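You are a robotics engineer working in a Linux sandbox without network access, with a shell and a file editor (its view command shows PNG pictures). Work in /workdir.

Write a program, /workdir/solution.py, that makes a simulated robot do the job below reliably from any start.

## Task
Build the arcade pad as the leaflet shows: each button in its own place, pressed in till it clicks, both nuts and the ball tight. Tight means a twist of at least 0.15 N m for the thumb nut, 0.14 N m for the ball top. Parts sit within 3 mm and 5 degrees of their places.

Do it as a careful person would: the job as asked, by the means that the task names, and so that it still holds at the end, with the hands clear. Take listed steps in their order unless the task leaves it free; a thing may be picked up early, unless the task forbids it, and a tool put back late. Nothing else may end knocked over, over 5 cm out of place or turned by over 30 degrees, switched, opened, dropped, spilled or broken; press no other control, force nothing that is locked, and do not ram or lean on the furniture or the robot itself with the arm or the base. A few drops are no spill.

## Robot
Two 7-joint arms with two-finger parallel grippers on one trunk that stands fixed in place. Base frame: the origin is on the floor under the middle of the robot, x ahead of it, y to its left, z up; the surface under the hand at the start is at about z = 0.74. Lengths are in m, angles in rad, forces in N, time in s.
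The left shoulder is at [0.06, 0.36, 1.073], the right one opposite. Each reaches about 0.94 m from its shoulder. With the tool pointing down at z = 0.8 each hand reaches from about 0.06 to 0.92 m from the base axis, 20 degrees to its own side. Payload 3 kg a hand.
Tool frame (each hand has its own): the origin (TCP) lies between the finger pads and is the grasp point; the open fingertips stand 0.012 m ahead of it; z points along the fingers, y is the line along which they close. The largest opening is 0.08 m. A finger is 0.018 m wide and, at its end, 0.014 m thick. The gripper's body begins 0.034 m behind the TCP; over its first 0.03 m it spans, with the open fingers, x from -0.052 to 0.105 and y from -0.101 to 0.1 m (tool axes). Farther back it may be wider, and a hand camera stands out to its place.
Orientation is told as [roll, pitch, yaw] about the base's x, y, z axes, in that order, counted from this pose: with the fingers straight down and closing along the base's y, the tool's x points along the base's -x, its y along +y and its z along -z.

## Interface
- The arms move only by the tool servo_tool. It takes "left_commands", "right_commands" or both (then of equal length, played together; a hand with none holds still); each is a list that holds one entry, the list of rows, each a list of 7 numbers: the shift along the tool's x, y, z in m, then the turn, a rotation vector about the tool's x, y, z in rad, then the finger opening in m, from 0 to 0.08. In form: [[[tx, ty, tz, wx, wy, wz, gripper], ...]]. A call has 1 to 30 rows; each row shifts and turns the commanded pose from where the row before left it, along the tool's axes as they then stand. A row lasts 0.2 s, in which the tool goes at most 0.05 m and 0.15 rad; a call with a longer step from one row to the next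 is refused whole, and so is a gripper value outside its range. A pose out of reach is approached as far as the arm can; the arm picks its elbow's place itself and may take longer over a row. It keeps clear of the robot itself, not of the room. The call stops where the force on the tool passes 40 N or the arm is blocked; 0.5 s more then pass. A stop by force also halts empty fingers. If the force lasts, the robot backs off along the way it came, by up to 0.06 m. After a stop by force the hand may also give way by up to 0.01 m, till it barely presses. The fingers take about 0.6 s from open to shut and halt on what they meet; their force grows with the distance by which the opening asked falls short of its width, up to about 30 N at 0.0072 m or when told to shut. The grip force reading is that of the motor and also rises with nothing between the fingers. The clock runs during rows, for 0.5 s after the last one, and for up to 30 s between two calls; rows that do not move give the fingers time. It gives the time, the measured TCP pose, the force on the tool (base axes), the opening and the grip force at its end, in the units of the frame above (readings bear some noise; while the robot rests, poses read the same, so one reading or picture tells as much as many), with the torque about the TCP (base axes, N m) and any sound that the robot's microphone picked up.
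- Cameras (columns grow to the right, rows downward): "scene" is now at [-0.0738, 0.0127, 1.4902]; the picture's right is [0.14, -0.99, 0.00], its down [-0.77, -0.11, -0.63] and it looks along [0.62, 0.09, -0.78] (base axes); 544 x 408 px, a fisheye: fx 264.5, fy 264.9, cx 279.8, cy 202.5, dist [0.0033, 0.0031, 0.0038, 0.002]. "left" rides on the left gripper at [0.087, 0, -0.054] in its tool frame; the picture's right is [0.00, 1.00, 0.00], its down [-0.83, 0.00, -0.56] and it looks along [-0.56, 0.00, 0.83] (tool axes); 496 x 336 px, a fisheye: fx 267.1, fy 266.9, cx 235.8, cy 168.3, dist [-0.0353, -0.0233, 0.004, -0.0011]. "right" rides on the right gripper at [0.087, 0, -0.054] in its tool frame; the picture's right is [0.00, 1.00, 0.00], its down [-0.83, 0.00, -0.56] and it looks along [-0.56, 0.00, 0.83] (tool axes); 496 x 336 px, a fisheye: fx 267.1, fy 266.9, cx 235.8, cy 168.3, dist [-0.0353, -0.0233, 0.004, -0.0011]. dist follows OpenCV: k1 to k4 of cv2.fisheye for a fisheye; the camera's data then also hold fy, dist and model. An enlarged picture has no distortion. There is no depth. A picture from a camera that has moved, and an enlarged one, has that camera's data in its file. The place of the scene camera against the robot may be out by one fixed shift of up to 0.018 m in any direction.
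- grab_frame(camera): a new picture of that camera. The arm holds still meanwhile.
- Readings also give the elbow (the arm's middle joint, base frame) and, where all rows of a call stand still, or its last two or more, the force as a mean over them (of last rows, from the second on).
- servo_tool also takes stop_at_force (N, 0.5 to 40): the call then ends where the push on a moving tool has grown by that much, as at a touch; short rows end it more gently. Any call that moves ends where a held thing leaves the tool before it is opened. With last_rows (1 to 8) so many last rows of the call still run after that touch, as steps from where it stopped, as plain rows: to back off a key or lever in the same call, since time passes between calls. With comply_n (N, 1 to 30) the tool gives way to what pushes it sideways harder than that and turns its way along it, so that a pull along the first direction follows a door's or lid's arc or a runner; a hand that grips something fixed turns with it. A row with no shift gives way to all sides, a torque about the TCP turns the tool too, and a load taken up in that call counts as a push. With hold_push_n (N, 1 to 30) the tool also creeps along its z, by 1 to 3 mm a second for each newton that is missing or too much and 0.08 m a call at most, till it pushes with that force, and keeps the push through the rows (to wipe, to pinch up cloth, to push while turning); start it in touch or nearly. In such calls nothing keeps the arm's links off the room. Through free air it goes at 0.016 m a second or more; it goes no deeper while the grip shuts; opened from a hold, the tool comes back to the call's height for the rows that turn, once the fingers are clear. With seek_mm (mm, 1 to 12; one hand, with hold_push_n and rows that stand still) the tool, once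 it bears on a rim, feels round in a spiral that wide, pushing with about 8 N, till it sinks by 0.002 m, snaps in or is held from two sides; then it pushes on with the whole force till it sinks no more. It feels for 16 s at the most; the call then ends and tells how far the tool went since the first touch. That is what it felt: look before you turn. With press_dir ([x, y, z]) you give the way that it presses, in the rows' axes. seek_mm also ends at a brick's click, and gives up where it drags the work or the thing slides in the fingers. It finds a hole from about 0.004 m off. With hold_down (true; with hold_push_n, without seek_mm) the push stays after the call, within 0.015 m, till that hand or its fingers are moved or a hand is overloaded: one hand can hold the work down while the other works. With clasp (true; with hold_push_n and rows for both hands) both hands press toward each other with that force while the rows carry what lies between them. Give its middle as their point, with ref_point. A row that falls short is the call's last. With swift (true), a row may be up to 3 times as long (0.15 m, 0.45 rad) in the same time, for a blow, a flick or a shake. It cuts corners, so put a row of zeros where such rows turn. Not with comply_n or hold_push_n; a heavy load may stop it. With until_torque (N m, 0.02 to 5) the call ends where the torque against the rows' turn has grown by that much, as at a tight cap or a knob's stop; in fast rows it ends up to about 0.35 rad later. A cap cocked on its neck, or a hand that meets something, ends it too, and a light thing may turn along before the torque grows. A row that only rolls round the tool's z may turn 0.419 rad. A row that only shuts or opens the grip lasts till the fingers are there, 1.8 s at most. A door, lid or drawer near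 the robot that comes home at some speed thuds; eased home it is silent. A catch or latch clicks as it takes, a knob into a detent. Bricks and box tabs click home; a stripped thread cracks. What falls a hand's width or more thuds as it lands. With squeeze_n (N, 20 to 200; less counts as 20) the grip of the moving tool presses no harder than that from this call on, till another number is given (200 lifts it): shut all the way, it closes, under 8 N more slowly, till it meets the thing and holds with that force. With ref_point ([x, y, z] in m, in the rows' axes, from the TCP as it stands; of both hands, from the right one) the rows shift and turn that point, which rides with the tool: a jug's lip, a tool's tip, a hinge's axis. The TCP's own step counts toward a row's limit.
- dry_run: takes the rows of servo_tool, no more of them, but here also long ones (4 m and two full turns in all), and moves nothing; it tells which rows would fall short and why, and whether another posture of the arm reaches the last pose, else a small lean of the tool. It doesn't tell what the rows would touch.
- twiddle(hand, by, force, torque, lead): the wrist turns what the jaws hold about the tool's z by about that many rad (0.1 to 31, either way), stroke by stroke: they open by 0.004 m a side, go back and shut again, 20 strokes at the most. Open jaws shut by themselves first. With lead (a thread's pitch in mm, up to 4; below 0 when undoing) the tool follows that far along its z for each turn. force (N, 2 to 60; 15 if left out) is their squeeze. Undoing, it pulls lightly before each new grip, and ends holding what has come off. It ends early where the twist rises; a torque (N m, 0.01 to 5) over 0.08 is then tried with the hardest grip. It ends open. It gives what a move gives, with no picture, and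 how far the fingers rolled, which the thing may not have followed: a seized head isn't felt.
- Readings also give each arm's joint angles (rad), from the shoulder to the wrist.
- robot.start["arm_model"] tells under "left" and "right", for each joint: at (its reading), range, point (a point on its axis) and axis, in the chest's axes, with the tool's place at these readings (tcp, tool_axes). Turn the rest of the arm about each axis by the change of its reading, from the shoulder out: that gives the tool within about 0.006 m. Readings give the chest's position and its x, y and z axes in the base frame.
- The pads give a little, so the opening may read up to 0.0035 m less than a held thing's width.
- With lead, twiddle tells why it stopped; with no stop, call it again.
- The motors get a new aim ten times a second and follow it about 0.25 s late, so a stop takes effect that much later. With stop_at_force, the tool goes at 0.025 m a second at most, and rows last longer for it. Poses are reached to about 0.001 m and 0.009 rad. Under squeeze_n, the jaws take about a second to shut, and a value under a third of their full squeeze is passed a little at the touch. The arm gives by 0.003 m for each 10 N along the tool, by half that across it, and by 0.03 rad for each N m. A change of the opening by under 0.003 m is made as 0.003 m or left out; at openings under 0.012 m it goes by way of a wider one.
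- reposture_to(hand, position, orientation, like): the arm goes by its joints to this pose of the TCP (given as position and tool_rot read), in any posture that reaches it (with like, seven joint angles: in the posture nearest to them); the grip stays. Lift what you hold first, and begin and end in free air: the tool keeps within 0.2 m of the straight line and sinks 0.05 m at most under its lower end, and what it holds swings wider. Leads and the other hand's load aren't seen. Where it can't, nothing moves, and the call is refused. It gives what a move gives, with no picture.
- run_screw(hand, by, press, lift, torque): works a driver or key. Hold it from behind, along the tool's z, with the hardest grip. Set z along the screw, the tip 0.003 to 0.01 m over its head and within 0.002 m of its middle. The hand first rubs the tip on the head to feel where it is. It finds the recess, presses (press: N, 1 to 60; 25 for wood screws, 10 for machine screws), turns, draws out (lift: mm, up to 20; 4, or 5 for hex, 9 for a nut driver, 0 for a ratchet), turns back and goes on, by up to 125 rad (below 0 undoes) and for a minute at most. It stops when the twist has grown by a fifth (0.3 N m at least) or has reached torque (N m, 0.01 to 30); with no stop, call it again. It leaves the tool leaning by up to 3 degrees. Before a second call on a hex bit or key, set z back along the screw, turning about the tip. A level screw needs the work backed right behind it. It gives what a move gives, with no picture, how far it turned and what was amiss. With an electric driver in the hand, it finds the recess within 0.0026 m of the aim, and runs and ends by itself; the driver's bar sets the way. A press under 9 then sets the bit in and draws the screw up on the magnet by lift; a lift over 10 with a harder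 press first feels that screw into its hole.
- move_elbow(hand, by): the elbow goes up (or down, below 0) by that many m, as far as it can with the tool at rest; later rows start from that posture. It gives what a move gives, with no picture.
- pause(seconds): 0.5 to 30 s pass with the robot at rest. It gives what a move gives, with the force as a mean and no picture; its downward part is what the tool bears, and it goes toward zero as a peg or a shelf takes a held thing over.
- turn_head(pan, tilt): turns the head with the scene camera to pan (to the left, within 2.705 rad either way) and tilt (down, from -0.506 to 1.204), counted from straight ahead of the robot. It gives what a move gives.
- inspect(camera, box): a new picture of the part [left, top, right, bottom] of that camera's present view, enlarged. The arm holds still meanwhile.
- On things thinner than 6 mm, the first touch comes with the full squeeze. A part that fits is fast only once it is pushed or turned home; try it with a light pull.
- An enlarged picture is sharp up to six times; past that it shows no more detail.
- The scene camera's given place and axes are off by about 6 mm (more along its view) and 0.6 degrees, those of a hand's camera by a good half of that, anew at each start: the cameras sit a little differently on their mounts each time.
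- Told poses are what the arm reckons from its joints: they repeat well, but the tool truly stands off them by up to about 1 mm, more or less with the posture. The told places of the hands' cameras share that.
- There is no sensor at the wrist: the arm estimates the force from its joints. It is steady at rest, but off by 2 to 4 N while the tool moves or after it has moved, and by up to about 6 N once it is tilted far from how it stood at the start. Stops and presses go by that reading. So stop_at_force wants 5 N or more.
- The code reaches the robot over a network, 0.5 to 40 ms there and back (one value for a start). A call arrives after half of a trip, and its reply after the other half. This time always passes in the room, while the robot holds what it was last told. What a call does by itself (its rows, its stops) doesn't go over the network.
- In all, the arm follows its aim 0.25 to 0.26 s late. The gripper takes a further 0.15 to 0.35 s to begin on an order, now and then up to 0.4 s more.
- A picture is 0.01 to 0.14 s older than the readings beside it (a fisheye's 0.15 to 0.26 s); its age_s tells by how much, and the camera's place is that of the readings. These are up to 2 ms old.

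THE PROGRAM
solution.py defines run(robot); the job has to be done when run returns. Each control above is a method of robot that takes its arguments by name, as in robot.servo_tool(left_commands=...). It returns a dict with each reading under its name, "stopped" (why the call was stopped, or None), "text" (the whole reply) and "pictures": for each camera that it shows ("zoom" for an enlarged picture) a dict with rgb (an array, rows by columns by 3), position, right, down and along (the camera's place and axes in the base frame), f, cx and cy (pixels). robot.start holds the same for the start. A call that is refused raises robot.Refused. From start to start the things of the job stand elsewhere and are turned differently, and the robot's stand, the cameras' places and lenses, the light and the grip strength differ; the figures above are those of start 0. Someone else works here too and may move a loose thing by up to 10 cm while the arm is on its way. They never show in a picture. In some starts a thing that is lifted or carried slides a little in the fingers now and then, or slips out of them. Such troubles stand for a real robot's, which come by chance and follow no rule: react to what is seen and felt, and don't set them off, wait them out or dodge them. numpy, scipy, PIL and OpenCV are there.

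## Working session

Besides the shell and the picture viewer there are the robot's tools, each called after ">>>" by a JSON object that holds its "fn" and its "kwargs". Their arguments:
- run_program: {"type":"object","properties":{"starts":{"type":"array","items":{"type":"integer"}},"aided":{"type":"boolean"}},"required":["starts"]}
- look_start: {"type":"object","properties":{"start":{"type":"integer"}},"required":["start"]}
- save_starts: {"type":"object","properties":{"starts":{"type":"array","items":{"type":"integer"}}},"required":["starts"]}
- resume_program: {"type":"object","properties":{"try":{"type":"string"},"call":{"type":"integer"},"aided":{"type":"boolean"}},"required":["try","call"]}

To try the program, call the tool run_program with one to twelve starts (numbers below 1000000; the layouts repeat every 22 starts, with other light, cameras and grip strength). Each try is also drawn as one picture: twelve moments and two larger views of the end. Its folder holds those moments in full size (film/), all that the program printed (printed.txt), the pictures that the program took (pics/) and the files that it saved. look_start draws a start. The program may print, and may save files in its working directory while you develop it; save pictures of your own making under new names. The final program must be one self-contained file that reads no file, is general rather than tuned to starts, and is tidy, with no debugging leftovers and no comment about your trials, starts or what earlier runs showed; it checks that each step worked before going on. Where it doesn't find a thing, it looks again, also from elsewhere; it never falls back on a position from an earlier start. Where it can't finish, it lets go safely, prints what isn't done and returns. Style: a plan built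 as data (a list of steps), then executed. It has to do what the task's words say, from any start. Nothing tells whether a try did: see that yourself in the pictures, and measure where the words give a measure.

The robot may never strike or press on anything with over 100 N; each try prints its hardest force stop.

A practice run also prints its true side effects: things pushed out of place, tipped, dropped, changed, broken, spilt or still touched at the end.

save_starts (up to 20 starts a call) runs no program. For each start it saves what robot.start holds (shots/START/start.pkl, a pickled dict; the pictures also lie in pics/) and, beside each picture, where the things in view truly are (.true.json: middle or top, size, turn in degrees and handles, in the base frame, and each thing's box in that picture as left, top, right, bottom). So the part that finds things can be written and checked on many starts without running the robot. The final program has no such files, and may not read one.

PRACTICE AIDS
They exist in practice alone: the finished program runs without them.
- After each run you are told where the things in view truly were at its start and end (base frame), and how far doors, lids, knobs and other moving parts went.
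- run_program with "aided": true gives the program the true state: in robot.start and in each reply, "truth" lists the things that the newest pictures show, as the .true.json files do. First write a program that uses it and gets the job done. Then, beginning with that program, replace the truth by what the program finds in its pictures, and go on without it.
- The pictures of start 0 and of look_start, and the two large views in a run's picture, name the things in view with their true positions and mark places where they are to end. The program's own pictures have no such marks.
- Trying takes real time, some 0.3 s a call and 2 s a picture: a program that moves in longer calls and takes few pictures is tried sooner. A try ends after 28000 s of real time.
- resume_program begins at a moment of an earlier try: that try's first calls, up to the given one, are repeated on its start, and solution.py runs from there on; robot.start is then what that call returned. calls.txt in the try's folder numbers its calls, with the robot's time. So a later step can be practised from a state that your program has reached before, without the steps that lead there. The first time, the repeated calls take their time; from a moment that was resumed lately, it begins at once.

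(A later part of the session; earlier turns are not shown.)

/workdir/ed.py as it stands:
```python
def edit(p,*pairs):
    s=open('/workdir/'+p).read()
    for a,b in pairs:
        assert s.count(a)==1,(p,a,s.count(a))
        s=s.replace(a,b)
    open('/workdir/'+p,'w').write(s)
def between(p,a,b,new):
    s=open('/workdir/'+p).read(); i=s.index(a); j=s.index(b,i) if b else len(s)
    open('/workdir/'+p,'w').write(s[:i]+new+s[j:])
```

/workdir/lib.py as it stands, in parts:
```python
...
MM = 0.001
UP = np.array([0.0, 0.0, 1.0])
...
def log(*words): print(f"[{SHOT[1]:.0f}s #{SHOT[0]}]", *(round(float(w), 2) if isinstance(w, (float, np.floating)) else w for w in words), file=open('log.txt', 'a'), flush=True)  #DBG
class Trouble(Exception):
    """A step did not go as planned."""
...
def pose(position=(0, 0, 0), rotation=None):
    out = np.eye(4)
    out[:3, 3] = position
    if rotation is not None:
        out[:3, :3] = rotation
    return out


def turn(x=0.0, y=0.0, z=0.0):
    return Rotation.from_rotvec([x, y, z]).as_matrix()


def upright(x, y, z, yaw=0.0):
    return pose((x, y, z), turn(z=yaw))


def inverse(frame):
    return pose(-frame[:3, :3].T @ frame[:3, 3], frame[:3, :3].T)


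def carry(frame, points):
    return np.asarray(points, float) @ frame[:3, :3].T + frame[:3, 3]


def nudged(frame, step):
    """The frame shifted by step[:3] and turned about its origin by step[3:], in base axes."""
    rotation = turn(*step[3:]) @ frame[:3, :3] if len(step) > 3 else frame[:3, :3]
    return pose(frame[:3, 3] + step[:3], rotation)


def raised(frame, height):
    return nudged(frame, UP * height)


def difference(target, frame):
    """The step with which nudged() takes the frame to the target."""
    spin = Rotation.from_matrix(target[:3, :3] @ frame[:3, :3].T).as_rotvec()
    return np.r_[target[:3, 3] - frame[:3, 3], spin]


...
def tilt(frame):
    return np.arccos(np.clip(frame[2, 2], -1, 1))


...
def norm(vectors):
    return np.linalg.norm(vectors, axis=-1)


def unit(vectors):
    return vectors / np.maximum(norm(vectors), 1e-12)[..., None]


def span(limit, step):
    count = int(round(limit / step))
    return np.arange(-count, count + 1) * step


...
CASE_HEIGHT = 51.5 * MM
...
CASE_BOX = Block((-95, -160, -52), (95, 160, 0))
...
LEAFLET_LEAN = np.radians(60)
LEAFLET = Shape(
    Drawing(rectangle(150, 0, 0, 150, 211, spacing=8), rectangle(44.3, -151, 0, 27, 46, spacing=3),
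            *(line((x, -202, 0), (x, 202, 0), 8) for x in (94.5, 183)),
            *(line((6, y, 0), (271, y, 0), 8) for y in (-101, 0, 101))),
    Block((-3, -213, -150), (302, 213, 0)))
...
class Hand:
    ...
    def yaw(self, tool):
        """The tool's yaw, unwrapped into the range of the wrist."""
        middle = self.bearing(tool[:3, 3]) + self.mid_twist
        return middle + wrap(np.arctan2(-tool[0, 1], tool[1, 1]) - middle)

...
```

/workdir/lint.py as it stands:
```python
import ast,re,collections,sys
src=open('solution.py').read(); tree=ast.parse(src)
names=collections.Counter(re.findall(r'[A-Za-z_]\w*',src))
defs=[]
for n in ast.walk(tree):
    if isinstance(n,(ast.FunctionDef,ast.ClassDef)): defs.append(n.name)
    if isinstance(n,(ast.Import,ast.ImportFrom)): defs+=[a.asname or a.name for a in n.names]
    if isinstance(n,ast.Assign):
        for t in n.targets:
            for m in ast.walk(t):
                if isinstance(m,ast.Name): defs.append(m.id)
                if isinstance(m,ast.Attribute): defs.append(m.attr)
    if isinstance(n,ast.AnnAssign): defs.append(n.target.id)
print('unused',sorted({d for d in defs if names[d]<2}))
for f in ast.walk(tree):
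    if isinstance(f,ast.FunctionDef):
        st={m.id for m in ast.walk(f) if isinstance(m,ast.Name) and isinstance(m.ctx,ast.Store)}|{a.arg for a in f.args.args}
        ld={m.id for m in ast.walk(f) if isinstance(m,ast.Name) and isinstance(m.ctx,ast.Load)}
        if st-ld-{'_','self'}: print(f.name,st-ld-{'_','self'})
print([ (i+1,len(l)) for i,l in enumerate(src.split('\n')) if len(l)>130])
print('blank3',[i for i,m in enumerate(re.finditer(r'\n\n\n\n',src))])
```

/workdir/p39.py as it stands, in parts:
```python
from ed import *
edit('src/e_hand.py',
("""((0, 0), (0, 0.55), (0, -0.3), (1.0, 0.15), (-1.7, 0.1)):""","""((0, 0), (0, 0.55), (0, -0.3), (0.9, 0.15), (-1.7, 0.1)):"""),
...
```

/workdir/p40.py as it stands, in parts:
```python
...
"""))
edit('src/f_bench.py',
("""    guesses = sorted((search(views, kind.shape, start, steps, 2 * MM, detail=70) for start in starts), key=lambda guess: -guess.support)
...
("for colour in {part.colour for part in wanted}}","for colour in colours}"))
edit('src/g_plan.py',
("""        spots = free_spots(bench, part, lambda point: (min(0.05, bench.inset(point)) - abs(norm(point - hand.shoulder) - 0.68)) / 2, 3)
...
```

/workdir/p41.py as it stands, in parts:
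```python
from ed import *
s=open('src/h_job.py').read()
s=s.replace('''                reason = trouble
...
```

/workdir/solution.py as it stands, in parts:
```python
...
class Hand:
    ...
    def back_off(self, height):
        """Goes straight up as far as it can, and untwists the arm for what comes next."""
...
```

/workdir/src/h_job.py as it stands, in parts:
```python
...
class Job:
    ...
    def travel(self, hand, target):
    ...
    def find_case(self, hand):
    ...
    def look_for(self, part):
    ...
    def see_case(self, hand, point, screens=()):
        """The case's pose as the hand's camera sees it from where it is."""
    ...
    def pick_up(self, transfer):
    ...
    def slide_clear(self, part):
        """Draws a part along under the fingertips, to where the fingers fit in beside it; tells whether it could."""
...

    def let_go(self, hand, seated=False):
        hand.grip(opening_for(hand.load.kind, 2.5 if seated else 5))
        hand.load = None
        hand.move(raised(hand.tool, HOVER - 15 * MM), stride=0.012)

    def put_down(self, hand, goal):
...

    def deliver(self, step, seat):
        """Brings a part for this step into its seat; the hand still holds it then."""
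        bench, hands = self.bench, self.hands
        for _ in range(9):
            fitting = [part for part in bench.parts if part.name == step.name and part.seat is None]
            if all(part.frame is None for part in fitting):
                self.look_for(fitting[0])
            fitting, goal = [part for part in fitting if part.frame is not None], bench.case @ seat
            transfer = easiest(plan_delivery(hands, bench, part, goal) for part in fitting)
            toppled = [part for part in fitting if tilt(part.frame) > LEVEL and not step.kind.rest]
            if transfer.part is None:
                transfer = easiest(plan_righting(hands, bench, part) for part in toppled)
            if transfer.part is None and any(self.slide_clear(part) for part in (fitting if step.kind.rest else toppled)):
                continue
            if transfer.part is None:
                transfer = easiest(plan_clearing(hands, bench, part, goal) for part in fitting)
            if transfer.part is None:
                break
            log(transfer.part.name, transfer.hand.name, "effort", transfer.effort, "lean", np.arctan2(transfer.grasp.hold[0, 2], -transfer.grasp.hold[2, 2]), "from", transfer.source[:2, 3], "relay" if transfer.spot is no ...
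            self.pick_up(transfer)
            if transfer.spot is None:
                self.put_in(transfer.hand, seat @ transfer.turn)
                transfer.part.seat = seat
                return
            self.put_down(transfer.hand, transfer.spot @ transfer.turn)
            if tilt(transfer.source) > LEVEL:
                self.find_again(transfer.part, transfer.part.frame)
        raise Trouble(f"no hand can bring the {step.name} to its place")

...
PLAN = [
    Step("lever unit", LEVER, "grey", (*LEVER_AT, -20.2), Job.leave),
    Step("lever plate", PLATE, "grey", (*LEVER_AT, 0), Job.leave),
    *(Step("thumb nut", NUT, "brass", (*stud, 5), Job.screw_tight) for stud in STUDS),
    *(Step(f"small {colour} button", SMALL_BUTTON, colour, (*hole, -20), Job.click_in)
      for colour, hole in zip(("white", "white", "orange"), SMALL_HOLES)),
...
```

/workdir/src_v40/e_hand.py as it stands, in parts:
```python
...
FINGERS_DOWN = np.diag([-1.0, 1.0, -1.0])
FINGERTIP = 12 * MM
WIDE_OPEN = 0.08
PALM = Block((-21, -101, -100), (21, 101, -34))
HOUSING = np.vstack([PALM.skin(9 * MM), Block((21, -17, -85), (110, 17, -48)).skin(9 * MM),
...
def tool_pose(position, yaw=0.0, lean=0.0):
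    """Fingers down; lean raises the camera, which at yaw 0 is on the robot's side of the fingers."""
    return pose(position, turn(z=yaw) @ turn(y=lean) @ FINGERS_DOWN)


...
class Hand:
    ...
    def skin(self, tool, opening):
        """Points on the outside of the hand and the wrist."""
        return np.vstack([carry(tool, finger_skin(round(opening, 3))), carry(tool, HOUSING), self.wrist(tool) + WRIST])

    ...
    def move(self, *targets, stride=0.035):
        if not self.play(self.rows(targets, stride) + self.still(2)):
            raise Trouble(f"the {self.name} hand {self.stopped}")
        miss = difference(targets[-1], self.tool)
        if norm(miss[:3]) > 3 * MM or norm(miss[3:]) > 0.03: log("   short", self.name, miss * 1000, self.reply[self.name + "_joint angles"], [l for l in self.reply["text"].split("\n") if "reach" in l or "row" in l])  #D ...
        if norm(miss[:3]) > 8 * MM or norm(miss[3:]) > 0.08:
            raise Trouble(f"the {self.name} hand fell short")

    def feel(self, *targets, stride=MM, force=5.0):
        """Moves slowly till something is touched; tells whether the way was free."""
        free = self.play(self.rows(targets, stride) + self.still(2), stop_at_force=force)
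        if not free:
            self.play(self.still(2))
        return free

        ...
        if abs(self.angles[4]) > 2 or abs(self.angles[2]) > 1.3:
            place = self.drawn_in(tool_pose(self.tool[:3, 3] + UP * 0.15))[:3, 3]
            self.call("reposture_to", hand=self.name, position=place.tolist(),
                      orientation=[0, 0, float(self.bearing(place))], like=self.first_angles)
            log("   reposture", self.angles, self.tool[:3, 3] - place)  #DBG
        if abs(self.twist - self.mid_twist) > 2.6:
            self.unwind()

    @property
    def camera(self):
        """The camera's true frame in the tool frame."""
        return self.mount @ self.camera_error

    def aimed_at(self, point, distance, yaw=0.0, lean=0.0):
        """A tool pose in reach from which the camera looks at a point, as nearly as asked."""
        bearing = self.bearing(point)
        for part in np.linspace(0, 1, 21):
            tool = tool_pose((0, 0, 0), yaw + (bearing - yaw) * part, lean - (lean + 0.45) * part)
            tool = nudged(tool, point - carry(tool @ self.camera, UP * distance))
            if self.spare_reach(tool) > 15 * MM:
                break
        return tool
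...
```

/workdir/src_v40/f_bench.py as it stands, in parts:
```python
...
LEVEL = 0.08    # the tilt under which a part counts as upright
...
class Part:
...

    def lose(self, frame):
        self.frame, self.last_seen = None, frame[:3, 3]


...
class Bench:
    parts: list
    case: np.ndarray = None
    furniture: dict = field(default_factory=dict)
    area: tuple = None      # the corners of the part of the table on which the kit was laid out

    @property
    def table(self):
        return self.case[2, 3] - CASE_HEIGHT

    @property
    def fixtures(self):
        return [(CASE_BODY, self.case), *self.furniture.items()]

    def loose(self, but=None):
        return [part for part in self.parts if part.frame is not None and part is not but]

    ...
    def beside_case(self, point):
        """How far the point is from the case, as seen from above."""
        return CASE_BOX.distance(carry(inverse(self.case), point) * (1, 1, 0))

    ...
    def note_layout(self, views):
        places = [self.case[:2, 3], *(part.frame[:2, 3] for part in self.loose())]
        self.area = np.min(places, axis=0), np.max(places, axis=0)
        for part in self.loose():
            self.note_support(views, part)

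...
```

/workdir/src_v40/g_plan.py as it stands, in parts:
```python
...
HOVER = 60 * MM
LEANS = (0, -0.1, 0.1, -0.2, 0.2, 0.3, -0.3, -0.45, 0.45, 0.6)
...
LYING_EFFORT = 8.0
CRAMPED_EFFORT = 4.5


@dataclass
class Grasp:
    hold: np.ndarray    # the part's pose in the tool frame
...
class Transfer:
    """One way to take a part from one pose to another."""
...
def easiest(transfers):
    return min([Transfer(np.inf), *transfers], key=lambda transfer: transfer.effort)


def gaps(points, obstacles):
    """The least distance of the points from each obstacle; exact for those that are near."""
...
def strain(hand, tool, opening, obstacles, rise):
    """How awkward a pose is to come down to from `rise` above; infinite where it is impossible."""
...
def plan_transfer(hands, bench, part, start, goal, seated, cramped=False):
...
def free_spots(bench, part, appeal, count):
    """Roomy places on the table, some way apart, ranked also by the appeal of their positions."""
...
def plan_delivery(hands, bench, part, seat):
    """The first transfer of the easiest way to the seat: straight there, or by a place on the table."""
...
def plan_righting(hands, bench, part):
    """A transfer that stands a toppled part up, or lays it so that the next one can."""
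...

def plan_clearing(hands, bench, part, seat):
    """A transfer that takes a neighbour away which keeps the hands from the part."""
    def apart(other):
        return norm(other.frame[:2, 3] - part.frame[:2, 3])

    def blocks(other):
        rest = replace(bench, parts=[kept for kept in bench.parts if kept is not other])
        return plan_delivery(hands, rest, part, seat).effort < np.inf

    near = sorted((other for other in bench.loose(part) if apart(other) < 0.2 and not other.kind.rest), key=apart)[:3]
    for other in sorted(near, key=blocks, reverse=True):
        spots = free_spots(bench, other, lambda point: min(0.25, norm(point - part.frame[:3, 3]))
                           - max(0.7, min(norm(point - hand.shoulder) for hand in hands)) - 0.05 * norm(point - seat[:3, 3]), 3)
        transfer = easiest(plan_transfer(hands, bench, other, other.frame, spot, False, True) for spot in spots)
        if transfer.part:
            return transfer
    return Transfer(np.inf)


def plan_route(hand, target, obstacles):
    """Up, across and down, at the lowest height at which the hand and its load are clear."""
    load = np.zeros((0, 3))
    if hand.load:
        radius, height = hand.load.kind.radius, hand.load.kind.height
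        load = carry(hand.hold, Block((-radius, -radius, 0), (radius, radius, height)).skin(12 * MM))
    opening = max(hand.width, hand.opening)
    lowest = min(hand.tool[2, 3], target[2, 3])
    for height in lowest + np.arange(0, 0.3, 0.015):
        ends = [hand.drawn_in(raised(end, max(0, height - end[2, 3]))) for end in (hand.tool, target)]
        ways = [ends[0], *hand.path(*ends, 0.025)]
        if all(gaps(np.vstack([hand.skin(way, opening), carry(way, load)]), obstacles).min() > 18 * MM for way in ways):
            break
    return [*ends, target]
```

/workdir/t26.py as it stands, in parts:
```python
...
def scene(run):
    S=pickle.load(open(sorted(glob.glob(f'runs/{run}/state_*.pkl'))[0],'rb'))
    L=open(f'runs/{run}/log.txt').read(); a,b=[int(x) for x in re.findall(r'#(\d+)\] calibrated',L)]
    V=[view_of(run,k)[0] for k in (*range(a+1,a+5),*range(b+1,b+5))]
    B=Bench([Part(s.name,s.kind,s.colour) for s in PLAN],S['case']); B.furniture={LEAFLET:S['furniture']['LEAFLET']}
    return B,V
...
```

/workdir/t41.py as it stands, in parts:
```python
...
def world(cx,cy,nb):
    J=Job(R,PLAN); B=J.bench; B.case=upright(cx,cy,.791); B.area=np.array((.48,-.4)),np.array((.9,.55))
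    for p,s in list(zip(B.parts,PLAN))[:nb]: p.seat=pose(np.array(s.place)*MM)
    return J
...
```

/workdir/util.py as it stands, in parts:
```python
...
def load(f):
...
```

```bash
cd /workdir && grep -ah " effort " runs/028*/log.txt runs/038_start{25,26,30,31}/log.txt | awk '{for(i=1;i<=NF;i++) if($i=="effort") print $(i+1)}' | sort -n | tail -12 | tr '\n' ' '; python3 -c "
import json,glob
d=json.load(open(glob.glob('/workdir/shots/0/pics/*scene.true.json')[0])); d=d if isinstance(d,list) else d.get('things',d)
print([t['name'] for t in d])"
cat > p42.py <<'E'
from ed import *
edit('src/f_bench.py',
('''    def lose(self, frame):''','''    @property
    def toppled(self):
        """Whether it lies so that it has to be stood up."""
        return tilt(self.frame) > LEVEL and not self.kind.rest

    def lose(self, frame):'''),
('''    area: tuple = None      # the corners of the part of the table on which the kit was laid out
''','''    area: tuple = None              # the corners of the part of the table on which the kit was laid out
    first_case: np.ndarray = None   # where the case stood then
'''),
('''        self.area = np.min(places, axis=0), np.max(places, axis=0)
''','''        self.area, self.first_case = (np.min(places, axis=0), np.max(places, axis=0)), self.case
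'''))
edit('src/g_plan.py',
('''CRAMPED_EFFORT = 4.5
''','''CRAMPED_EFFORT = 4.5
HARD_EFFORT = 9.0
CASE_SHIFTS = (20 * MM, 30 * MM, 38 * MM)
MOST_CASE_SHIFT = 42 * MM
'''))
between('src/g_plan.py','def plan_clearing(','def plan_route(','''def plan_fetch(hands, bench, parts, seat):
    """The next transfer for one of these parts on its way to a seat in the case."""
    transfer = easiest(plan_delivery(hands, bench, part, bench.case @ seat) for part in parts)
    return transfer if transfer.part else easiest(plan_righting(hands, bench, part) for part in parts if part.toppled)


def plan_removal(hands, bench, part, shunned):
    """A transfer that sets a part down well away from a point."""
    def appeal(point):
        return (min(0.25, norm(point - shunned)) - max(0.7, min(norm(point - hand.shoulder) for hand in hands))
                - 0.05 * norm(point - bench.case[:3, 3]))

    spots = free_spots(bench, part, appeal, 3)
    return easiest(plan_transfer(hands, bench, part, part.frame, spot, False, True) for spot in spots)


def plan_clearing(hands, bench, part, seat):
    """A transfer that takes a neighbour away which keeps the hands from the part."""
    def apart(other):
        return norm(other.frame[:2, 3] - part.frame[:2, 3])

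    def blocks(other):
        rest = replace(bench, parts=[kept for kept in bench.parts if kept is not other])
        return plan_delivery(hands, rest, part, bench.case @ seat).effort < np.inf

    near = sorted((other for other in bench.loose(part) if apart(other) < 0.2 and not other.kind.rest), key=apart)[:3]
    for other in sorted(near, key=blocks, reverse=True):
        transfer = plan_removal(hands, bench, other, part.frame[:3, 3])
        if transfer.part:
            return transfer
    return Transfer(np.inf)


def in_way_of(case, things):
    """Whether the case in this pose would come too near to one of these (shape, pose) pairs."""
    return gaps(carry(case, CASE_BOX.skin(10 * MM)), things).min() < 8 * MM


def plan_case_shift(hands, bench, part, seat):
    """The shift of the case away from a part that it hems in; None if that would not help."""
    if not 0 < bench.beside_case(part.frame[:3, 3]) < 0.15:
        return None
    local = carry(inverse(bench.case), part.frame[:3, 3])
    axis = np.argmax(np.abs(local[:2]) - CASE_BOX.high[:2])
    away = -np.sign(local[axis]) * bench.case[:3, axis]
    fixed = [*bench.furniture.items(), *((other.kind.shape, other.frame) for other in bench.loose() if other.kind.rest)]
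    alone = replace(bench, parts=[kept for kept in bench.parts if kept is part or kept.frame is None])
    options = [(plan_fetch(hands, alone, [part], seat).effort, None)]
    for distance in CASE_SHIFTS:
        alone.case = nudged(bench.case, away * distance)
        if norm((alone.case - bench.first_case)[:2, 3]) < MOST_CASE_SHIFT and not in_way_of(alone.case, fixed):
            options.append((plan_fetch(hands, alone, [part], seat).effort + 2 + 40 * distance, away * distance))
    return min(options, key=lambda option: option[0])[1]


def plan_push(hands, bench, shift, gap):
    """The hand and its pose with the open fingers that gap behind the wall by which the case is pushed."""
    away, obstacles, options = unit(shift), bench.obstacles(), []
    wall = bench.case[:3, 3] - away * (np.abs(away @ bench.case[:3, :3]) @ CASE_BOX.high)
    after = replace(bench, case=nudged(bench.case, shift)).obstacles()
    for hand, facing, lean, aside in product(hands, (away, -away), LEANS[:7], span(30 * MM, 15 * MM)):
        place = wall - away * (FINGER_HALF_WIDTH + gap) + np.cross(UP, away) * aside
        tool = tool_pose(place, np.arctan2(facing[1], facing[0]), lean)
        effort = strain(hand, tool, WIDE_OPEN, obstacles, HOVER) + strain(hand, nudged(tool, shift), WIDE_OPEN, after, HOVER)
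        options.append((effort + 2 * abs(lean) + 30 * abs(aside), hand, tool))
    effort, hand, tool = min(options, key=lambda option: option[0])
    if effort == np.inf:
        raise Trouble("no hand can push the case aside")
    return hand, tool


''')
edit('src/e_hand.py',("FINGERTIP = 12 * MM\n","FINGERTIP = 12 * MM\nFINGER_HALF_WIDTH = 9 * MM\n"))
between('src/h_job.py','    def deliver(self','            if transfer.part is None:\n                break','''    def next_transfer(self, parts, seat):
        """The next transfer toward a seat or, where none is to be had, what makes room; None once it has made room itself."""
        bench, hands = self.bench, self.hands
        transfer = plan_fetch(hands, bench, parts, seat)
        if transfer.part is None and any(self.slide_clear(part) for part in parts if part.toppled or part.kind.rest):
            return None
        if transfer.effort > HARD_EFFORT:
            for shift in (plan_case_shift(hands, bench, part, seat) for part in parts):
                if shift is not None:
                    case = nudged(bench.case, shift)
                    blocking = [other for other in bench.loose() if in_way_of(case, [(other.kind.shape, other.frame)])]
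                    if not blocking:
                        return self.push_case(shift)
                    removal = easiest(plan_removal(hands, bench, other, case[:3, 3]) for other in blocking)
                    transfer = removal if removal.part else transfer
                    break
        return transfer if transfer.part else easiest(plan_clearing(hands, bench, part, seat) for part in parts)

    def deliver(self, step, seat):
        """Brings a part for this step into its seat; the hand still holds it then."""
        for _ in range(9):
            fitting = [part for part in self.bench.parts if part.name == step.name and part.seat is None]
            if all(part.frame is None for part in fitting):
                self.look_for(fitting[0])
            transfer = self.next_transfer([part for part in fitting if part.frame is not None], seat)
            if transfer is None:
                continue
''')
edit('src/h_job.py',
('''    def let_go(self, hand, seated=False):''','''    def push_case(self, shift):
        """Pushes the case along the table with the sides of the open fingers."""
        gap = unit(shift) * 7 * MM
        hand, tool = plan_push(self.hands, self.bench, shift, norm(gap))
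        hand.opening = WIDE_OPEN
        self.travel(hand, raised(tool, HOVER))
        self.see_case(hand, tool[:3, 3] + unit(shift) * 0.06)
        if not hand.feel(raised(tool, 20 * MM), tool, stride=4 * MM, force=8):
            raise Trouble("something is in the way beside the case")
        hand.feel(nudged(tool, gap + shift), stride=2 * MM, force=30)
        log("   pushed", shift * 1000, difference(hand.tool, tool) * 1000, hand.force, hand.stopped)  #DBG
        self.bench.case = nudged(self.bench.case, unit(shift) * max(0, (hand.tool[:3, 3] - tool[:3, 3] - gap) @ unit(shift)))
        hand.move(nudged(hand.tool, -gap), raised(nudged(hand.tool, -gap), HOVER), stride=6 * MM)
        self.find_case(hand)

    def let_go(self, hand, seated=False):'''))
E
PYTHONPATH=. python3 p42.py && sh build.sh && sed -n '/def next_transfer/,/def free_hand/p' src/h_job.py | cut -c1-140; cat ed.py
```

```text
4.81 5.23 5.24 5.51 5.54 5.55 5.75 6.43 6.62 8.71 8.87 9.76 ['lever unit', 'lever plate', 'shaft sleeve', 'dust washer', 'thumb nut', 'thumb nut', 'ball top', 'large red pushbutton', 'large red pushbutton', 'large yellow pushbutton', 'large yellow pushbutton', 'large green pushbutton', 'large green pushbutton', 'large blue pushbutton', 'large blue pushbutton', 'small white pushbutton']
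    def next_transfer(self, parts, seat):
        """The next transfer toward a seat or, where none is to be had, what makes room; None once it has made room itself."""
        bench, hands = self.bench, self.hands
        transfer = plan_fetch(hands, bench, parts, seat)
        if transfer.part is None and any(self.slide_clear(part) for part in parts if part.toppled or part.kind.rest):
            return None
        if transfer.effort > HARD_EFFORT:
            for shift in (plan_case_shift(hands, bench, part, seat) for part in parts):
                if shift is not None:
                    case = nudged(bench.case, shift)
                    blocking = [other for other in bench.loose() if in_way_of(case, [(other.kind.shape, other.frame)])]
                    if not blocking:
                        return self.push_case(shift)
                    removal = easiest(plan_removal(hands, bench, other, case[:3, 3]) for other in blocking)
                    transfer = removal if removal.part else transfer
                    break
        return transfer if transfer.part else easiest(plan_clearing(hands, bench, part, seat) for part in parts)

    def deliver(self, step, seat):
        """Brings a part for this step into its seat; the hand still holds it then."""
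        for _ in range(9):
            fitting = [part for part in self.bench.parts if part.name == step.name and part.seat is None]
            if all(part.frame is None for part in fitting):
                self.look_for(fitting[0])
            transfer = self.next_transfer([part for part in fitting if part.frame is not None], seat)
            if transfer is None:
                continue
            if transfer.part is None:
                break
            log(transfer.part.name, transfer.hand.name, "effort", transfer.effort, "lean", np.arctan2(transfer.grasp.hold[0, 2], -transfer.g
            self.pick_up(transfer)
            if transfer.spot is None:
                self.put_in(transfer.hand, seat @ transfer.turn)
                transfer.part.seat = seat
                return
            self.put_down(transfer.hand, transfer.spot @ transfer.turn)
            if tilt(transfer.source) > LEVEL:
                self.find_again(transfer.part, transfer.part.frame)
        raise Trouble(f"no hand can bring the {step.name} to its place")

    def free_hand(self):
def edit(p,*pairs):
    s=open('/workdir/'+p).read()
    for a,b in pairs:
        assert s.count(a)==1,(p,a,s.count(a))
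        s=s.replace(a,b)
    open('/workdir/'+p,'w').write(s)
def between(p,a,b,new):
    s=open('/workdir/'+p).read(); i=s.index(a); j=s.index(b,i) if b else len(s)
    open('/workdir/'+p,'w').write(s[:i]+new+s[j:])
```

```bash
cd /workdir && cat > p43.py <<'E'
from ed import *
between('src/h_job.py','    def next_transfer(','            if transfer.part is None:\n                break','''    def deliver(self, step, seat):
        """Brings a part for this step into its seat; the hand still holds it then."""
        bench, hands = self.bench, self.hands
        for _ in range(12):
            fitting = [part for part in bench.parts if part.name == step.name and part.seat is None]
            if all(part.frame is None for part in fitting):
                self.look_for(fitting[0])
            fitting = [part for part in fitting if part.frame is not None]
            transfer = plan_fetch(hands, bench, fitting, seat)
            if transfer.part is None and any(self.slide_clear(part) for part in fitting if part.toppled or part.kind.rest):
                continue
            if transfer.effort > HARD_EFFORT and any(self.shift_case(part, seat) for part in fitting):
                continue
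            if transfer.part is None:
                transfer = easiest(plan_clearing(hands, bench, part, seat) for part in fitting)
''')
between('src/h_job.py','    def push_case(','    def let_go(','''    def shift_case(self, part, seat):
        """Pushes the case away from a part that it hems in, or first clears the way for that; tells whether it did."""
        bench, shift = self.bench, plan_case_shift(self.hands, self.bench, part, seat)
        if shift is None:
            return False
        case = nudged(bench.case, shift)
        blocking = [other for other in bench.loose() if in_way_of(case, [(other.kind.shape, other.frame)])]
        if not blocking:
            self.push_case(shift)
            return True
        removal = easiest(plan_removal(self.hands, bench, other, case[:3, 3]) for other in blocking)
        log("   in the way", [other.name for other in blocking], removal.effort)  #DBG
        if removal.part:
            self.pick_up(removal)
            self.put_down(removal.hand, removal.spot @ removal.turn)
        return removal.part is not None

    def push_case(self, shift):
        """Pushes the case along the table with the sides of the open fingers."""
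        away = unit(shift)
        hand, tool = plan_push(self.hands, self.bench, shift)
        hand.opening = WIDE_OPEN
        self.travel(hand, raised(tool, HOVER))
        if not hand.feel(raised(tool, 20 * MM), tool, stride=4 * MM, force=8):
            raise Trouble("something is in the way beside the case")
        hand.feel(nudged(tool, shift + away * PUSH_GAP), stride=2 * MM, force=30)
        log("   pushed", hand.name, shift * 1000, difference(hand.tool, tool) * 1000, hand.force, hand.stopped)  #DBG
        self.bench.case = nudged(self.bench.case, away * max(0, (hand.tool - tool)[:3, 3] @ away - PUSH_GAP))
        clear = nudged(hand.tool, -away * PUSH_GAP)
        hand.move(clear, raised(clear, HOVER), stride=6 * MM)
        self.find_case(hand)

''')
edit('src/g_plan.py',
("MOST_CASE_SHIFT = 42 * MM\n","MOST_CASE_SHIFT = 42 * MM\nPUSH_GAP = 7 * MM\n"),
("def plan_push(hands, bench, shift, gap):","def plan_push(hands, bench, shift):"),
("with the open fingers that gap behind the wall","with the open fingers just behind the wall"),
("(FINGER_HALF_WIDTH + gap)","(FINGER_HALF_WIDTH + PUSH_GAP)"),
('''    if not 0 < bench.beside_case(part.frame[:3, 3]) < 0.15:
        return None
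    local = carry(inverse(bench.case), part.frame[:3, 3])
    axis = np.argmax(np.abs(local[:2]) - CASE_BOX.high[:2])
    away = -np.sign(local[axis]) * bench.case[:3, axis]
''','''    local = carry(inverse(bench.case), part.frame[:3, 3])
    axis = np.argmax(np.abs(local[:2]) - CASE_BOX.high[:2])
    away = -np.sign(local[axis]) * bench.case[:3, axis]
    if away[0] > 0.5 or not 0 < bench.beside_case(part.frame[:3, 3]) < 0.15:
        return None
'''),
('''"""The shift of the case away from a part that it hems in; None if that would not help."""''','''"""The shift of the case, never away from the robot, that frees a part which it hems in; None if none helps."""'''))
E
PYTHONPATH=. python3 p43.py && sh build.sh && cat > t43.py <<'E'
from t41 import *
import time
for (cx,cy),k,P in (((.714,.07),10,(.864,-.007)),((.714,.12),10,(.863,-.025)),((.714,.07),10,(.874,0)),((.714,.02),10,(.85,0)),((.714,.07),10,(.89,.05)),((.714,.07),4,(.864,0)),((.714,.07),2,(.86,.08)),((.714,.17),3,(.87,.15)),((.714,-.03),17,(.87,0)),((.714,.17),15,(.87,0)),((.714,.17),0,(.87,.05))):
    J=world(cx,cy,k); B=J.bench; B.first_case=B.case; p=B.parts[k]; p.frame=upright(*P,B.table); seat=pose(np.array(PLAN[k].place)*MM); t0=time.time()
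    B.furniture[LEAFLET]=B.case@pose((0.24,0,4*MM-CASE_HEIGHT),turn(y=-LEAFLET_LEAN))
    e=plan_fetch(J.hands,B,[p],seat).effort; s=plan_case_shift(J.hands,B,p,seat) if e>HARD_EFFORT else None; out=''
    if s is not None:
        h,tool=plan_push(J.hands,B,s); B.case=nudged(B.case,s); out=(h.name,tool[:3,3],tool[:3,2],round(h.yaw(tool),1),round(plan_fetch(J.hands,B,[p],seat).effort,1))
    print(p.name,P,round(e,1),s,*out,round(time.time()-t0))
E
python3 t43.py
```

```text
Still running in the background as job /tmp/bash_jobs.1000/df79bd25b396 (pid 12213).
```

```bash
cat /tmp/bash_jobs.1000/df79bd25b396/stdout /tmp/bash_jobs.1000/df79bd25b396/stderr; ps aux --sort=-%cpu | head -4 | cut -c1-150
```

```text
USER       PID %CPU %MEM    VSZ   RSS TTY      STAT START   TIME COMMAND
root         1  0.2  0.3  66088 13944 ?        S<Ll Jan01   5:46 /process_api --firecracker-init --addr 0.0.0.0:2024 --max-ws-buffer-size 32768 --bloc
```

```bash
cat /tmp/bash_jobs.1000/df79bd25b396/stdout /tmp/bash_jobs.1000/df79bd25b396/stderr
```

```text
large yellow button (0.864, -0.007) inf [-0.038 -0.    -0.   ] left [0.825 0.07  0.791] [ 0.199  0.    -0.98 ] 0.0 6.7 109
large yellow button (0.863, -0.025) inf [-0.038 -0.    -0.   ] left [0.825 0.12  0.791] [ 0.1    0.    -0.995] 0.0 5.6 104
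large yellow button (0.874, 0) inf [-0.038 -0.    -0.   ] left [0.825 0.07  0.791] [ 0.199  0.    -0.98 ] 0.0 8.5 64
large yellow button (0.85, 0) inf [-0.038 -0.    -0.   ] left [0.825 0.02  0.791] [ 0.296  0.    -0.955] -3.1 8.1 112
large yellow button (0.89, 0.05) inf [-0.03 -0.   -0.  ] left [0.825 0.07  0.791] [ 0.199  0.    -0.98 ] 0.0 7.4 75
small white button (0.864, 0) inf [-0.038 -0.    -0.   ] left [0.825 0.07  0.791] [ 0.199  0.    -0.98 ] 0.0 6.7 32
thumb nut (0.86, 0.08) inf [-0.038 -0.    -0.   ] left [0.825 0.07  0.791] [ 0.199  0.    -0.98 ] 0.0 7.4 27
thumb nut (0.87, 0.15) inf [-0.02 -0.   -0.  ] left [0.825 0.17  0.791] [ 0.1    0.    -0.995] 0.0 6.2 33
ball top (0.87, 0) inf [-0.038 -0.    -0.   ] right [ 0.825 -0.03   0.791] [ 0.296  0.    -0.955] 3.1 9.6 46
shaft sleeve (0.87, 0) inf [-0.038 -0.    -0.   ] left [0.825 0.17  0.791] [ 0.1    0.    -0.995] 0.0 6.3 92
lever unit (0.87, 0.05) 3.5 None 1
```

```bash
cd /workdir && cp -r src src_v41 && cp lib.py solution.py
```

```text
(no output)
```

>>> {"fn": "run_program", "kwargs": {"starts": [34,37]}}

```text
start 34: the program ran to its end; ended at 1841 s after 675 calls; force stops 0; side effects: none; picture: runs/041_start34/film.png
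truly, at the start (base frame, m): lever unit middle [0.551, -0.061, 0.774], turned -159.0 degrees; lever plate middle [0.782, 0.308, 0.756], turned -101.0 degrees; shaft sleeve middle [0.856, 0.188, 0.759], turned 104.0 degrees; dust washer middle [0.748, 0.43, 0.761], turned -96.0 degrees; thumb nut middle [0.866, 0.42, 0.748], turned 97.0 degrees; thumb nut middle [0.548, 0.411, 0.748], turned -139.0 degrees; ball top middle [0.634, 0.54, 0.756], turned 31.0 degrees; large red pushbutton middle [0.821, -0.358, 0.755], turned -140.0 degrees; large red pushbutton middle [0.494, -0.167, 0.755], turned 44.0 degrees; large yellow pushbutton middle [0.579, -0.293, 0.755], turned -121.0 degrees; large yellow pushbutton middle [0.864, -0.007, 0.755], turned 8.0 degrees; large green pushbutton middle [0.883, -0.265, 0.755], turned 23.0 degrees; large green pushbutton middle [0.809, -0.285, 0.755], turned 74.0 degrees; large blue pushbutton middle [0.657, -0.139, 0.755], turned -143.0 degrees; large blue pushbutton middle [0.852, -0.198, 0.755], turned 64.0 degrees; small white pushbutton middle [0.603, -0.14, 0.755], turned 94.0 degrees
truly, at the end (base frame, m): lever unit middle [0.678, 0.165, 0.806], turned -178.0 degrees; lever plate middle [0.679, 0.165, 0.794], turned -89.0 degrees; shaft sleeve middle [0.678, 0.165, 0.811], turned -94.0 degrees; dust washer middle [0.678, 0.165, 0.798], turned -119.0 degrees; thumb nut middle [0.631, 0.165, 0.805], turned 69.0 degrees; thumb nut middle [0.725, 0.166, 0.805], turned -164.0 degrees; ball top middle [0.678, 0.165, 0.848], turned 1.0 degrees; large red pushbutton middle [0.687, 0.065, 0.787], turned -69.0 degrees; large red pushbutton middle [0.645, 0.065, 0.787], turned 38.0 degrees; large yellow pushbutton middle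 [0.657, 0.025, 0.787], turned -37.0 degrees; large yellow pushbutton middle [0.699, 0.025, 0.787], turned -69.0 degrees; large green pushbutton middle [0.699, -0.015, 0.787], turned 168.0 degrees; large green pushbutton middle [0.657, -0.015, 0.787], turned 144.0 degrees; large blue pushbutton middle [0.652, -0.055, 0.787], turned -151.0 degrees; large blue pushbutton middle [0.694, -0.055, 0.787], turned 93.0 degrees; small white pushbutton middle [0.747, 0.026, 0.787], turned 55.0 degrees
Setback with the lever unit: the lever unit has been moved.
The arcade pad is built.

start 37: the program ran to its end; ended at 2140 s after 788 calls; force stops 0; side effects: none; picture: runs/041_start37/film.png
truly, at the start (base frame, m): lever unit middle [0.534, 0.117, 0.774], turned 131.0 degrees; lever plate middle [0.689, 0.343, 0.756], turned -82.0 degrees; shaft sleeve middle [0.575, 0.395, 0.759], turned 9.0 degrees; dust washer middle [0.699, 0.512, 0.761], turned -97.0 degrees; thumb nut middle [0.572, 0.48, 0.748], turned 8.0 degrees; thumb nut middle [0.532, 0.286, 0.748], turned -145.0 degrees; ball top middle [0.628, 0.593, 0.756], turned -23.0 degrees; large red pushbutton middle [0.566, -0.262, 0.755], turned -172.0 degrees; large red pushbutton middle [0.778, -0.087, 0.755], turned 117.0 degrees; large yellow pushbutton middle [0.863, -0.025, 0.755], turned 100.0 degrees; large yellow pushbutton middle [0.807, -0.244, 0.755], turned 9.0 degrees; large green pushbutton middle [0.542, -0.159, 0.755], turned 57.0 degrees; large green pushbutton middle [0.546, -0.047, 0.755], turned -33.0 degrees; large blue pushbutton middle [0.873, -0.205, 0.755], turned 27.0 degrees; large blue pushbutton middle [0.685, -0.217, 0.755], turned -27.0 degrees; small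 white pushbutton middle [0.611, -0.172, 0.755], turned -25.0 degrees
truly, at the end (base frame, m): lever unit middle [0.678, 0.214, 0.806], turned -178.0 degrees; lever plate middle [0.678, 0.214, 0.794], turned -89.0 degrees; shaft sleeve middle [0.677, 0.214, 0.811], turned -178.0 degrees; dust washer middle [0.677, 0.214, 0.798], turned -123.0 degrees; thumb nut middle [0.63, 0.214, 0.805], turned -148.0 degrees; thumb nut middle [0.724, 0.215, 0.805], turned 178.0 degrees; ball top middle [0.678, 0.214, 0.848], turned -102.0 degrees; large red pushbutton middle [0.645, 0.114, 0.787], turned -144.0 degrees; large red pushbutton middle [0.687, 0.114, 0.787], turned 174.0 degrees; large yellow pushbutton middle [0.699, 0.075, 0.787], turned 36.0 degrees; large yellow pushbutton middle [0.657, 0.074, 0.787], turned 68.0 degrees; large green pushbutton middle [0.658, 0.034, 0.787], turned 113.0 degrees; large green pushbutton middle [0.7, 0.035, 0.787], turned -78.0 degrees; large blue pushbutton middle [0.695, -0.005, 0.787], turned 60.0 degrees; large blue pushbutton middle [0.653, -0.006, 0.787], turned 36.0 degrees; small white pushbutton middle [0.747, 0.075, 0.787], turned -11.0 degrees
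Setback with the thumb nut: the left hand stopped in row 5 (left hand): the held thing left the tool; the commanded pose is now the measured one.
Setback with the large red button: the large red button has been moved.
Setback with the large yellow button: the right hand stopped in row 10 (right hand): the held thing left the tool; the commanded pose is now the measured one.
Setback with the shaft sleeve: the left hand stopped in row 4 (left hand): the held thing left the tool; the commanded pose is now the measured one.
The arcade pad is built.
```

```bash
cd /workdir; for r in 041_start34 041_start37; do grep -a -A7 "pushed" runs/$r/log.txt | cut -c1-190; grep -a "twiddle\|!!" runs/$r/log.txt | grep -a "torque\|force" | cut -c1-130; done
```

```text
[1105s #123]    pushed left [-38.    -0.41  -0.  ] [-41.77   0.17   4.82  -1.89  -8.02  -4.12] [ 8.2 -0.5  4.3] 
[1109s #123]    short left [ 3.    1.08  4.9  -1.89 -8.02 -2.41] [0.309, 0.916, 0.11, 1.299, -0.236, 0.754, 0.534] []
[1114s #124] case? [678.22  69.95 789.94] 0.01 0.72
[1114s #124] large yellow button right effort 7.53 lean 0.6 from [ 0.86 -0.01] relay
[1159s #125]    pick [ 1.62 -0.2   0.57  0.    0.   -0.  ] 0.93
[1168s #125]    grip 31.6 [-0.38 -0.29 -0.89  1.32 -7.07  0.44]
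[1176s #126]    load [-0.27  1.17 -0.15] 0.95
[1182s #126]    down [-0.64 -1.02  0.46 -2.66 -2.45 -1.81] 0.0
[480s #50]    !! left None the twist at the wrist rose to the torque asked for
[721s #63]    !! left None the twist at the wrist rose to the torque asked for
[783s #74]    !! left snap stopped in row 12 (left hand): the force on the tool changed by as much as was asked; the commanded pos
[836s #83]    !! right snap stopped in row 13 (right hand): the force on the tool changed by as much as was asked; the commanded p
[881s #92]    !! right snap stopped in row 12 (right hand): the force on the tool changed by as much as was asked; the commanded p
[936s #101]    !! left snap stopped in row 13 (left hand): the force on the tool changed by as much as was asked; the commanded po
[988s #110]    !! right snap stopped in row 12 (right hand): the force on the tool changed by as much as was asked; the commanded 
[1047s #121]    !! right snap stopped in row 13 (right hand): the force on the tool changed by as much as was asked; the commanded
[1244s #133]    !! left snap stopped in row 12 (left hand): the force on the tool changed by as much as was asked; the commanded p
[1314s #144]    !! right snap stopped in row 12 (right hand): the force on the tool changed by as much as was asked; the commanded
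[1393s #153]    !! right snap stopped in row 12 (right hand): the force on the tool changed by as much as was asked; the commanded
[1441s #162]    !! right snap stopped in row 10 (right hand): the force on the tool changed by as much as was asked; the commanded
[1515s #173]    !! right snap stopped in row 11 (right hand): the force on the tool changed by as much as was asked; the commanded
[1823s #196]    !! left None the twist at the wrist rose to the torque asked for
[1336s #142]    pushed left [-38.    -0.28  -0.  ] [-42.5    0.4    4.31  -6.9   -6.07   3.87] [8.3 1.1 4. ] 
[1340s #142]    short left [ 4.1   0.85  3.6  -0.9  -8.01 -0.1 ] [0.328, 0.888, -0.007, 1.309, -0.03, 0.85, 0.354] []
[1344s #143] case? [678.29 119.37 791.18] 0.01 0.97
[1344s #143] large yellow button right effort 6.5 lean 0.5 from [ 0.86 -0.02] relay
[1379s #143]    short left [-1.5  -0.4   3.3   4.02  4.99  7.01] [-0.007, -0.367, -0.389, 2.491, -0.155, 0.997, -0.295] []
[1390s #144]    pick [ 0.05 -0.33  0.27  0.   -0.   -0.  ] 0.91
[1399s #144]    grip 31.8 [-0.27  0.51  0.25  2.47  1.35  6.38]
[1406s #145]    load [0.83 0.23 0.44] 0.95
[470s #52]    !! left None the twist at the wrist rose to the torque asked for
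[811s #70]    !! left None the twist at the wrist rose to the torque asked for
[883s #81]    !! left snap stopped in row 13 (left hand): the force on the tool changed by as much as was asked; the commanded pos
[935s #90]    !! right snap stopped in row 13 (right hand): the force on the tool changed by as much as was asked; the commanded p
[979s #99]    !! right snap stopped in row 13 (right hand): the force on the tool changed by as much as was asked; the commanded p
[1026s #108]    !! right snap stopped in row 14 (right hand): the force on the tool changed by as much as was asked; the commanded
[1143s #125]    !! left snap stopped in row 14 (left hand): the force on the tool changed by as much as was asked; the commanded p
[1278s #140]    !! right snap stopped in row 14 (right hand): the force on the tool changed by as much as was asked; the commanded
[1467s #152]    !! left snap stopped in row 13 (left hand): the force on the tool changed by as much as was asked; the commanded p
[1522s #161]    !! right snap stopped in row 14 (right hand): the force on the tool changed by as much as was asked; the commanded
[1578s #170]    !! left snap stopped in row 13 (left hand): the force on the tool changed by as much as was asked; the commanded p
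[1642s #179]    !! right snap stopped in row 12 (right hand): the force on the tool changed by as much as was asked; the commanded
[1714s #190]    !! right snap stopped in row 13 (right hand): the force on the tool changed by as much as was asked; the commanded
[2123s #224]    !! left None the twist at the wrist rose to the torque asked for
```

View /workdir/runs/041_start37/film.png

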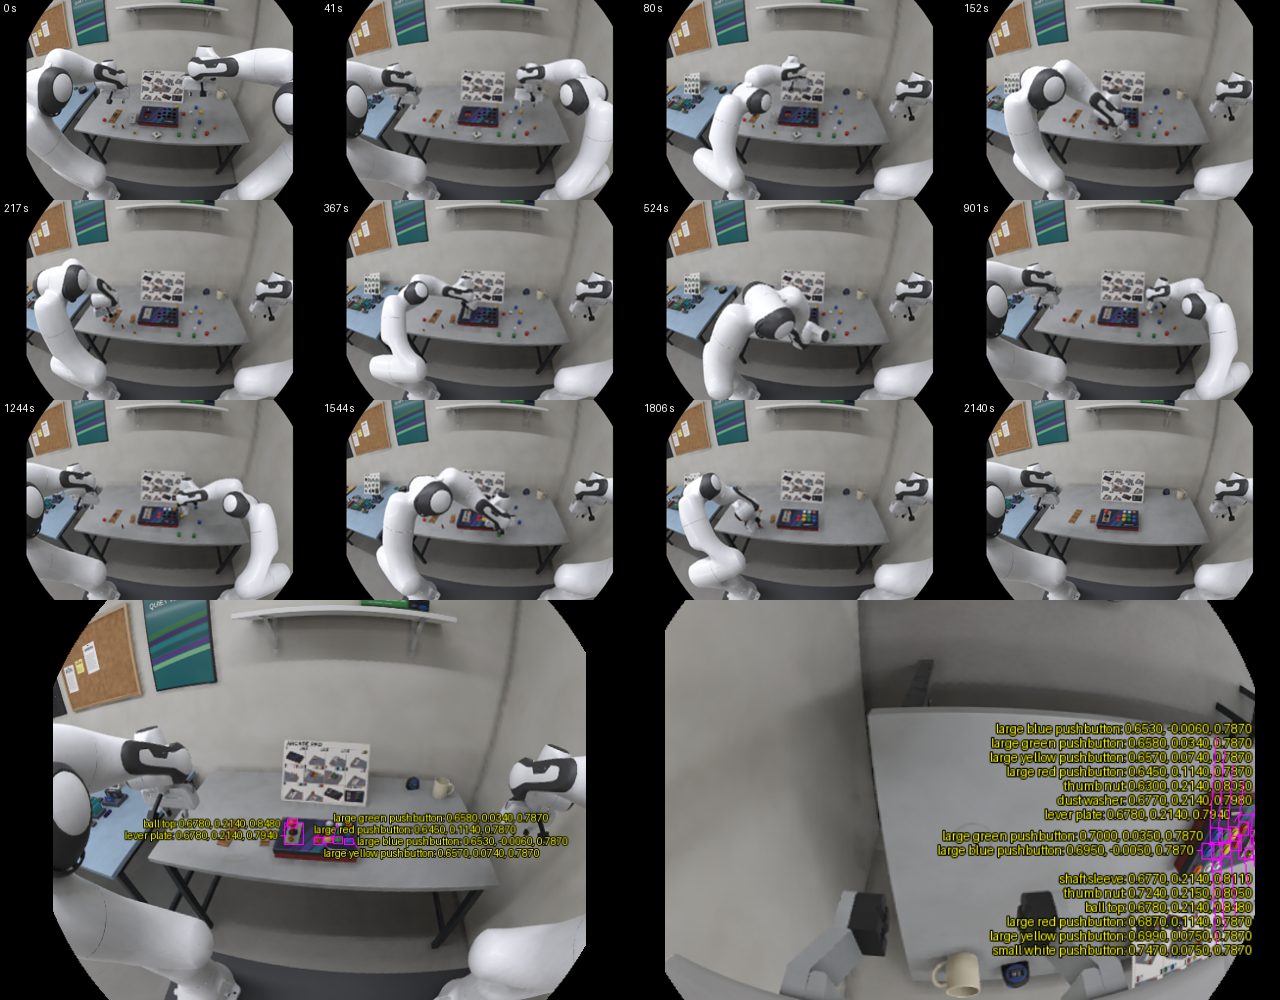

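```bash
cd /workdir && cat > p44.py <<'E'
from ed import *
edit('src/h_job.py',
('''        clear = nudged(hand.tool, -away * PUSH_GAP)
        hand.move(clear, raised(clear, HOVER), stride=6 * MM)
''','''        hand.feel(nudged(hand.tool, -away * 1.5 * PUSH_GAP), stride=3 * MM, force=20)
        hand.back_off(HOVER)
'''))
E
PYTHONPATH=. python3 p44.py && sh final.sh && python3 lint.py && cp -r src src_v42 && cp solution.py final_v42.py
```

```text
unused ['run']
edges {'eye'}
hides {'eye'}
edges {'eye'}
leave {'part'}
[]
blank3 []
```

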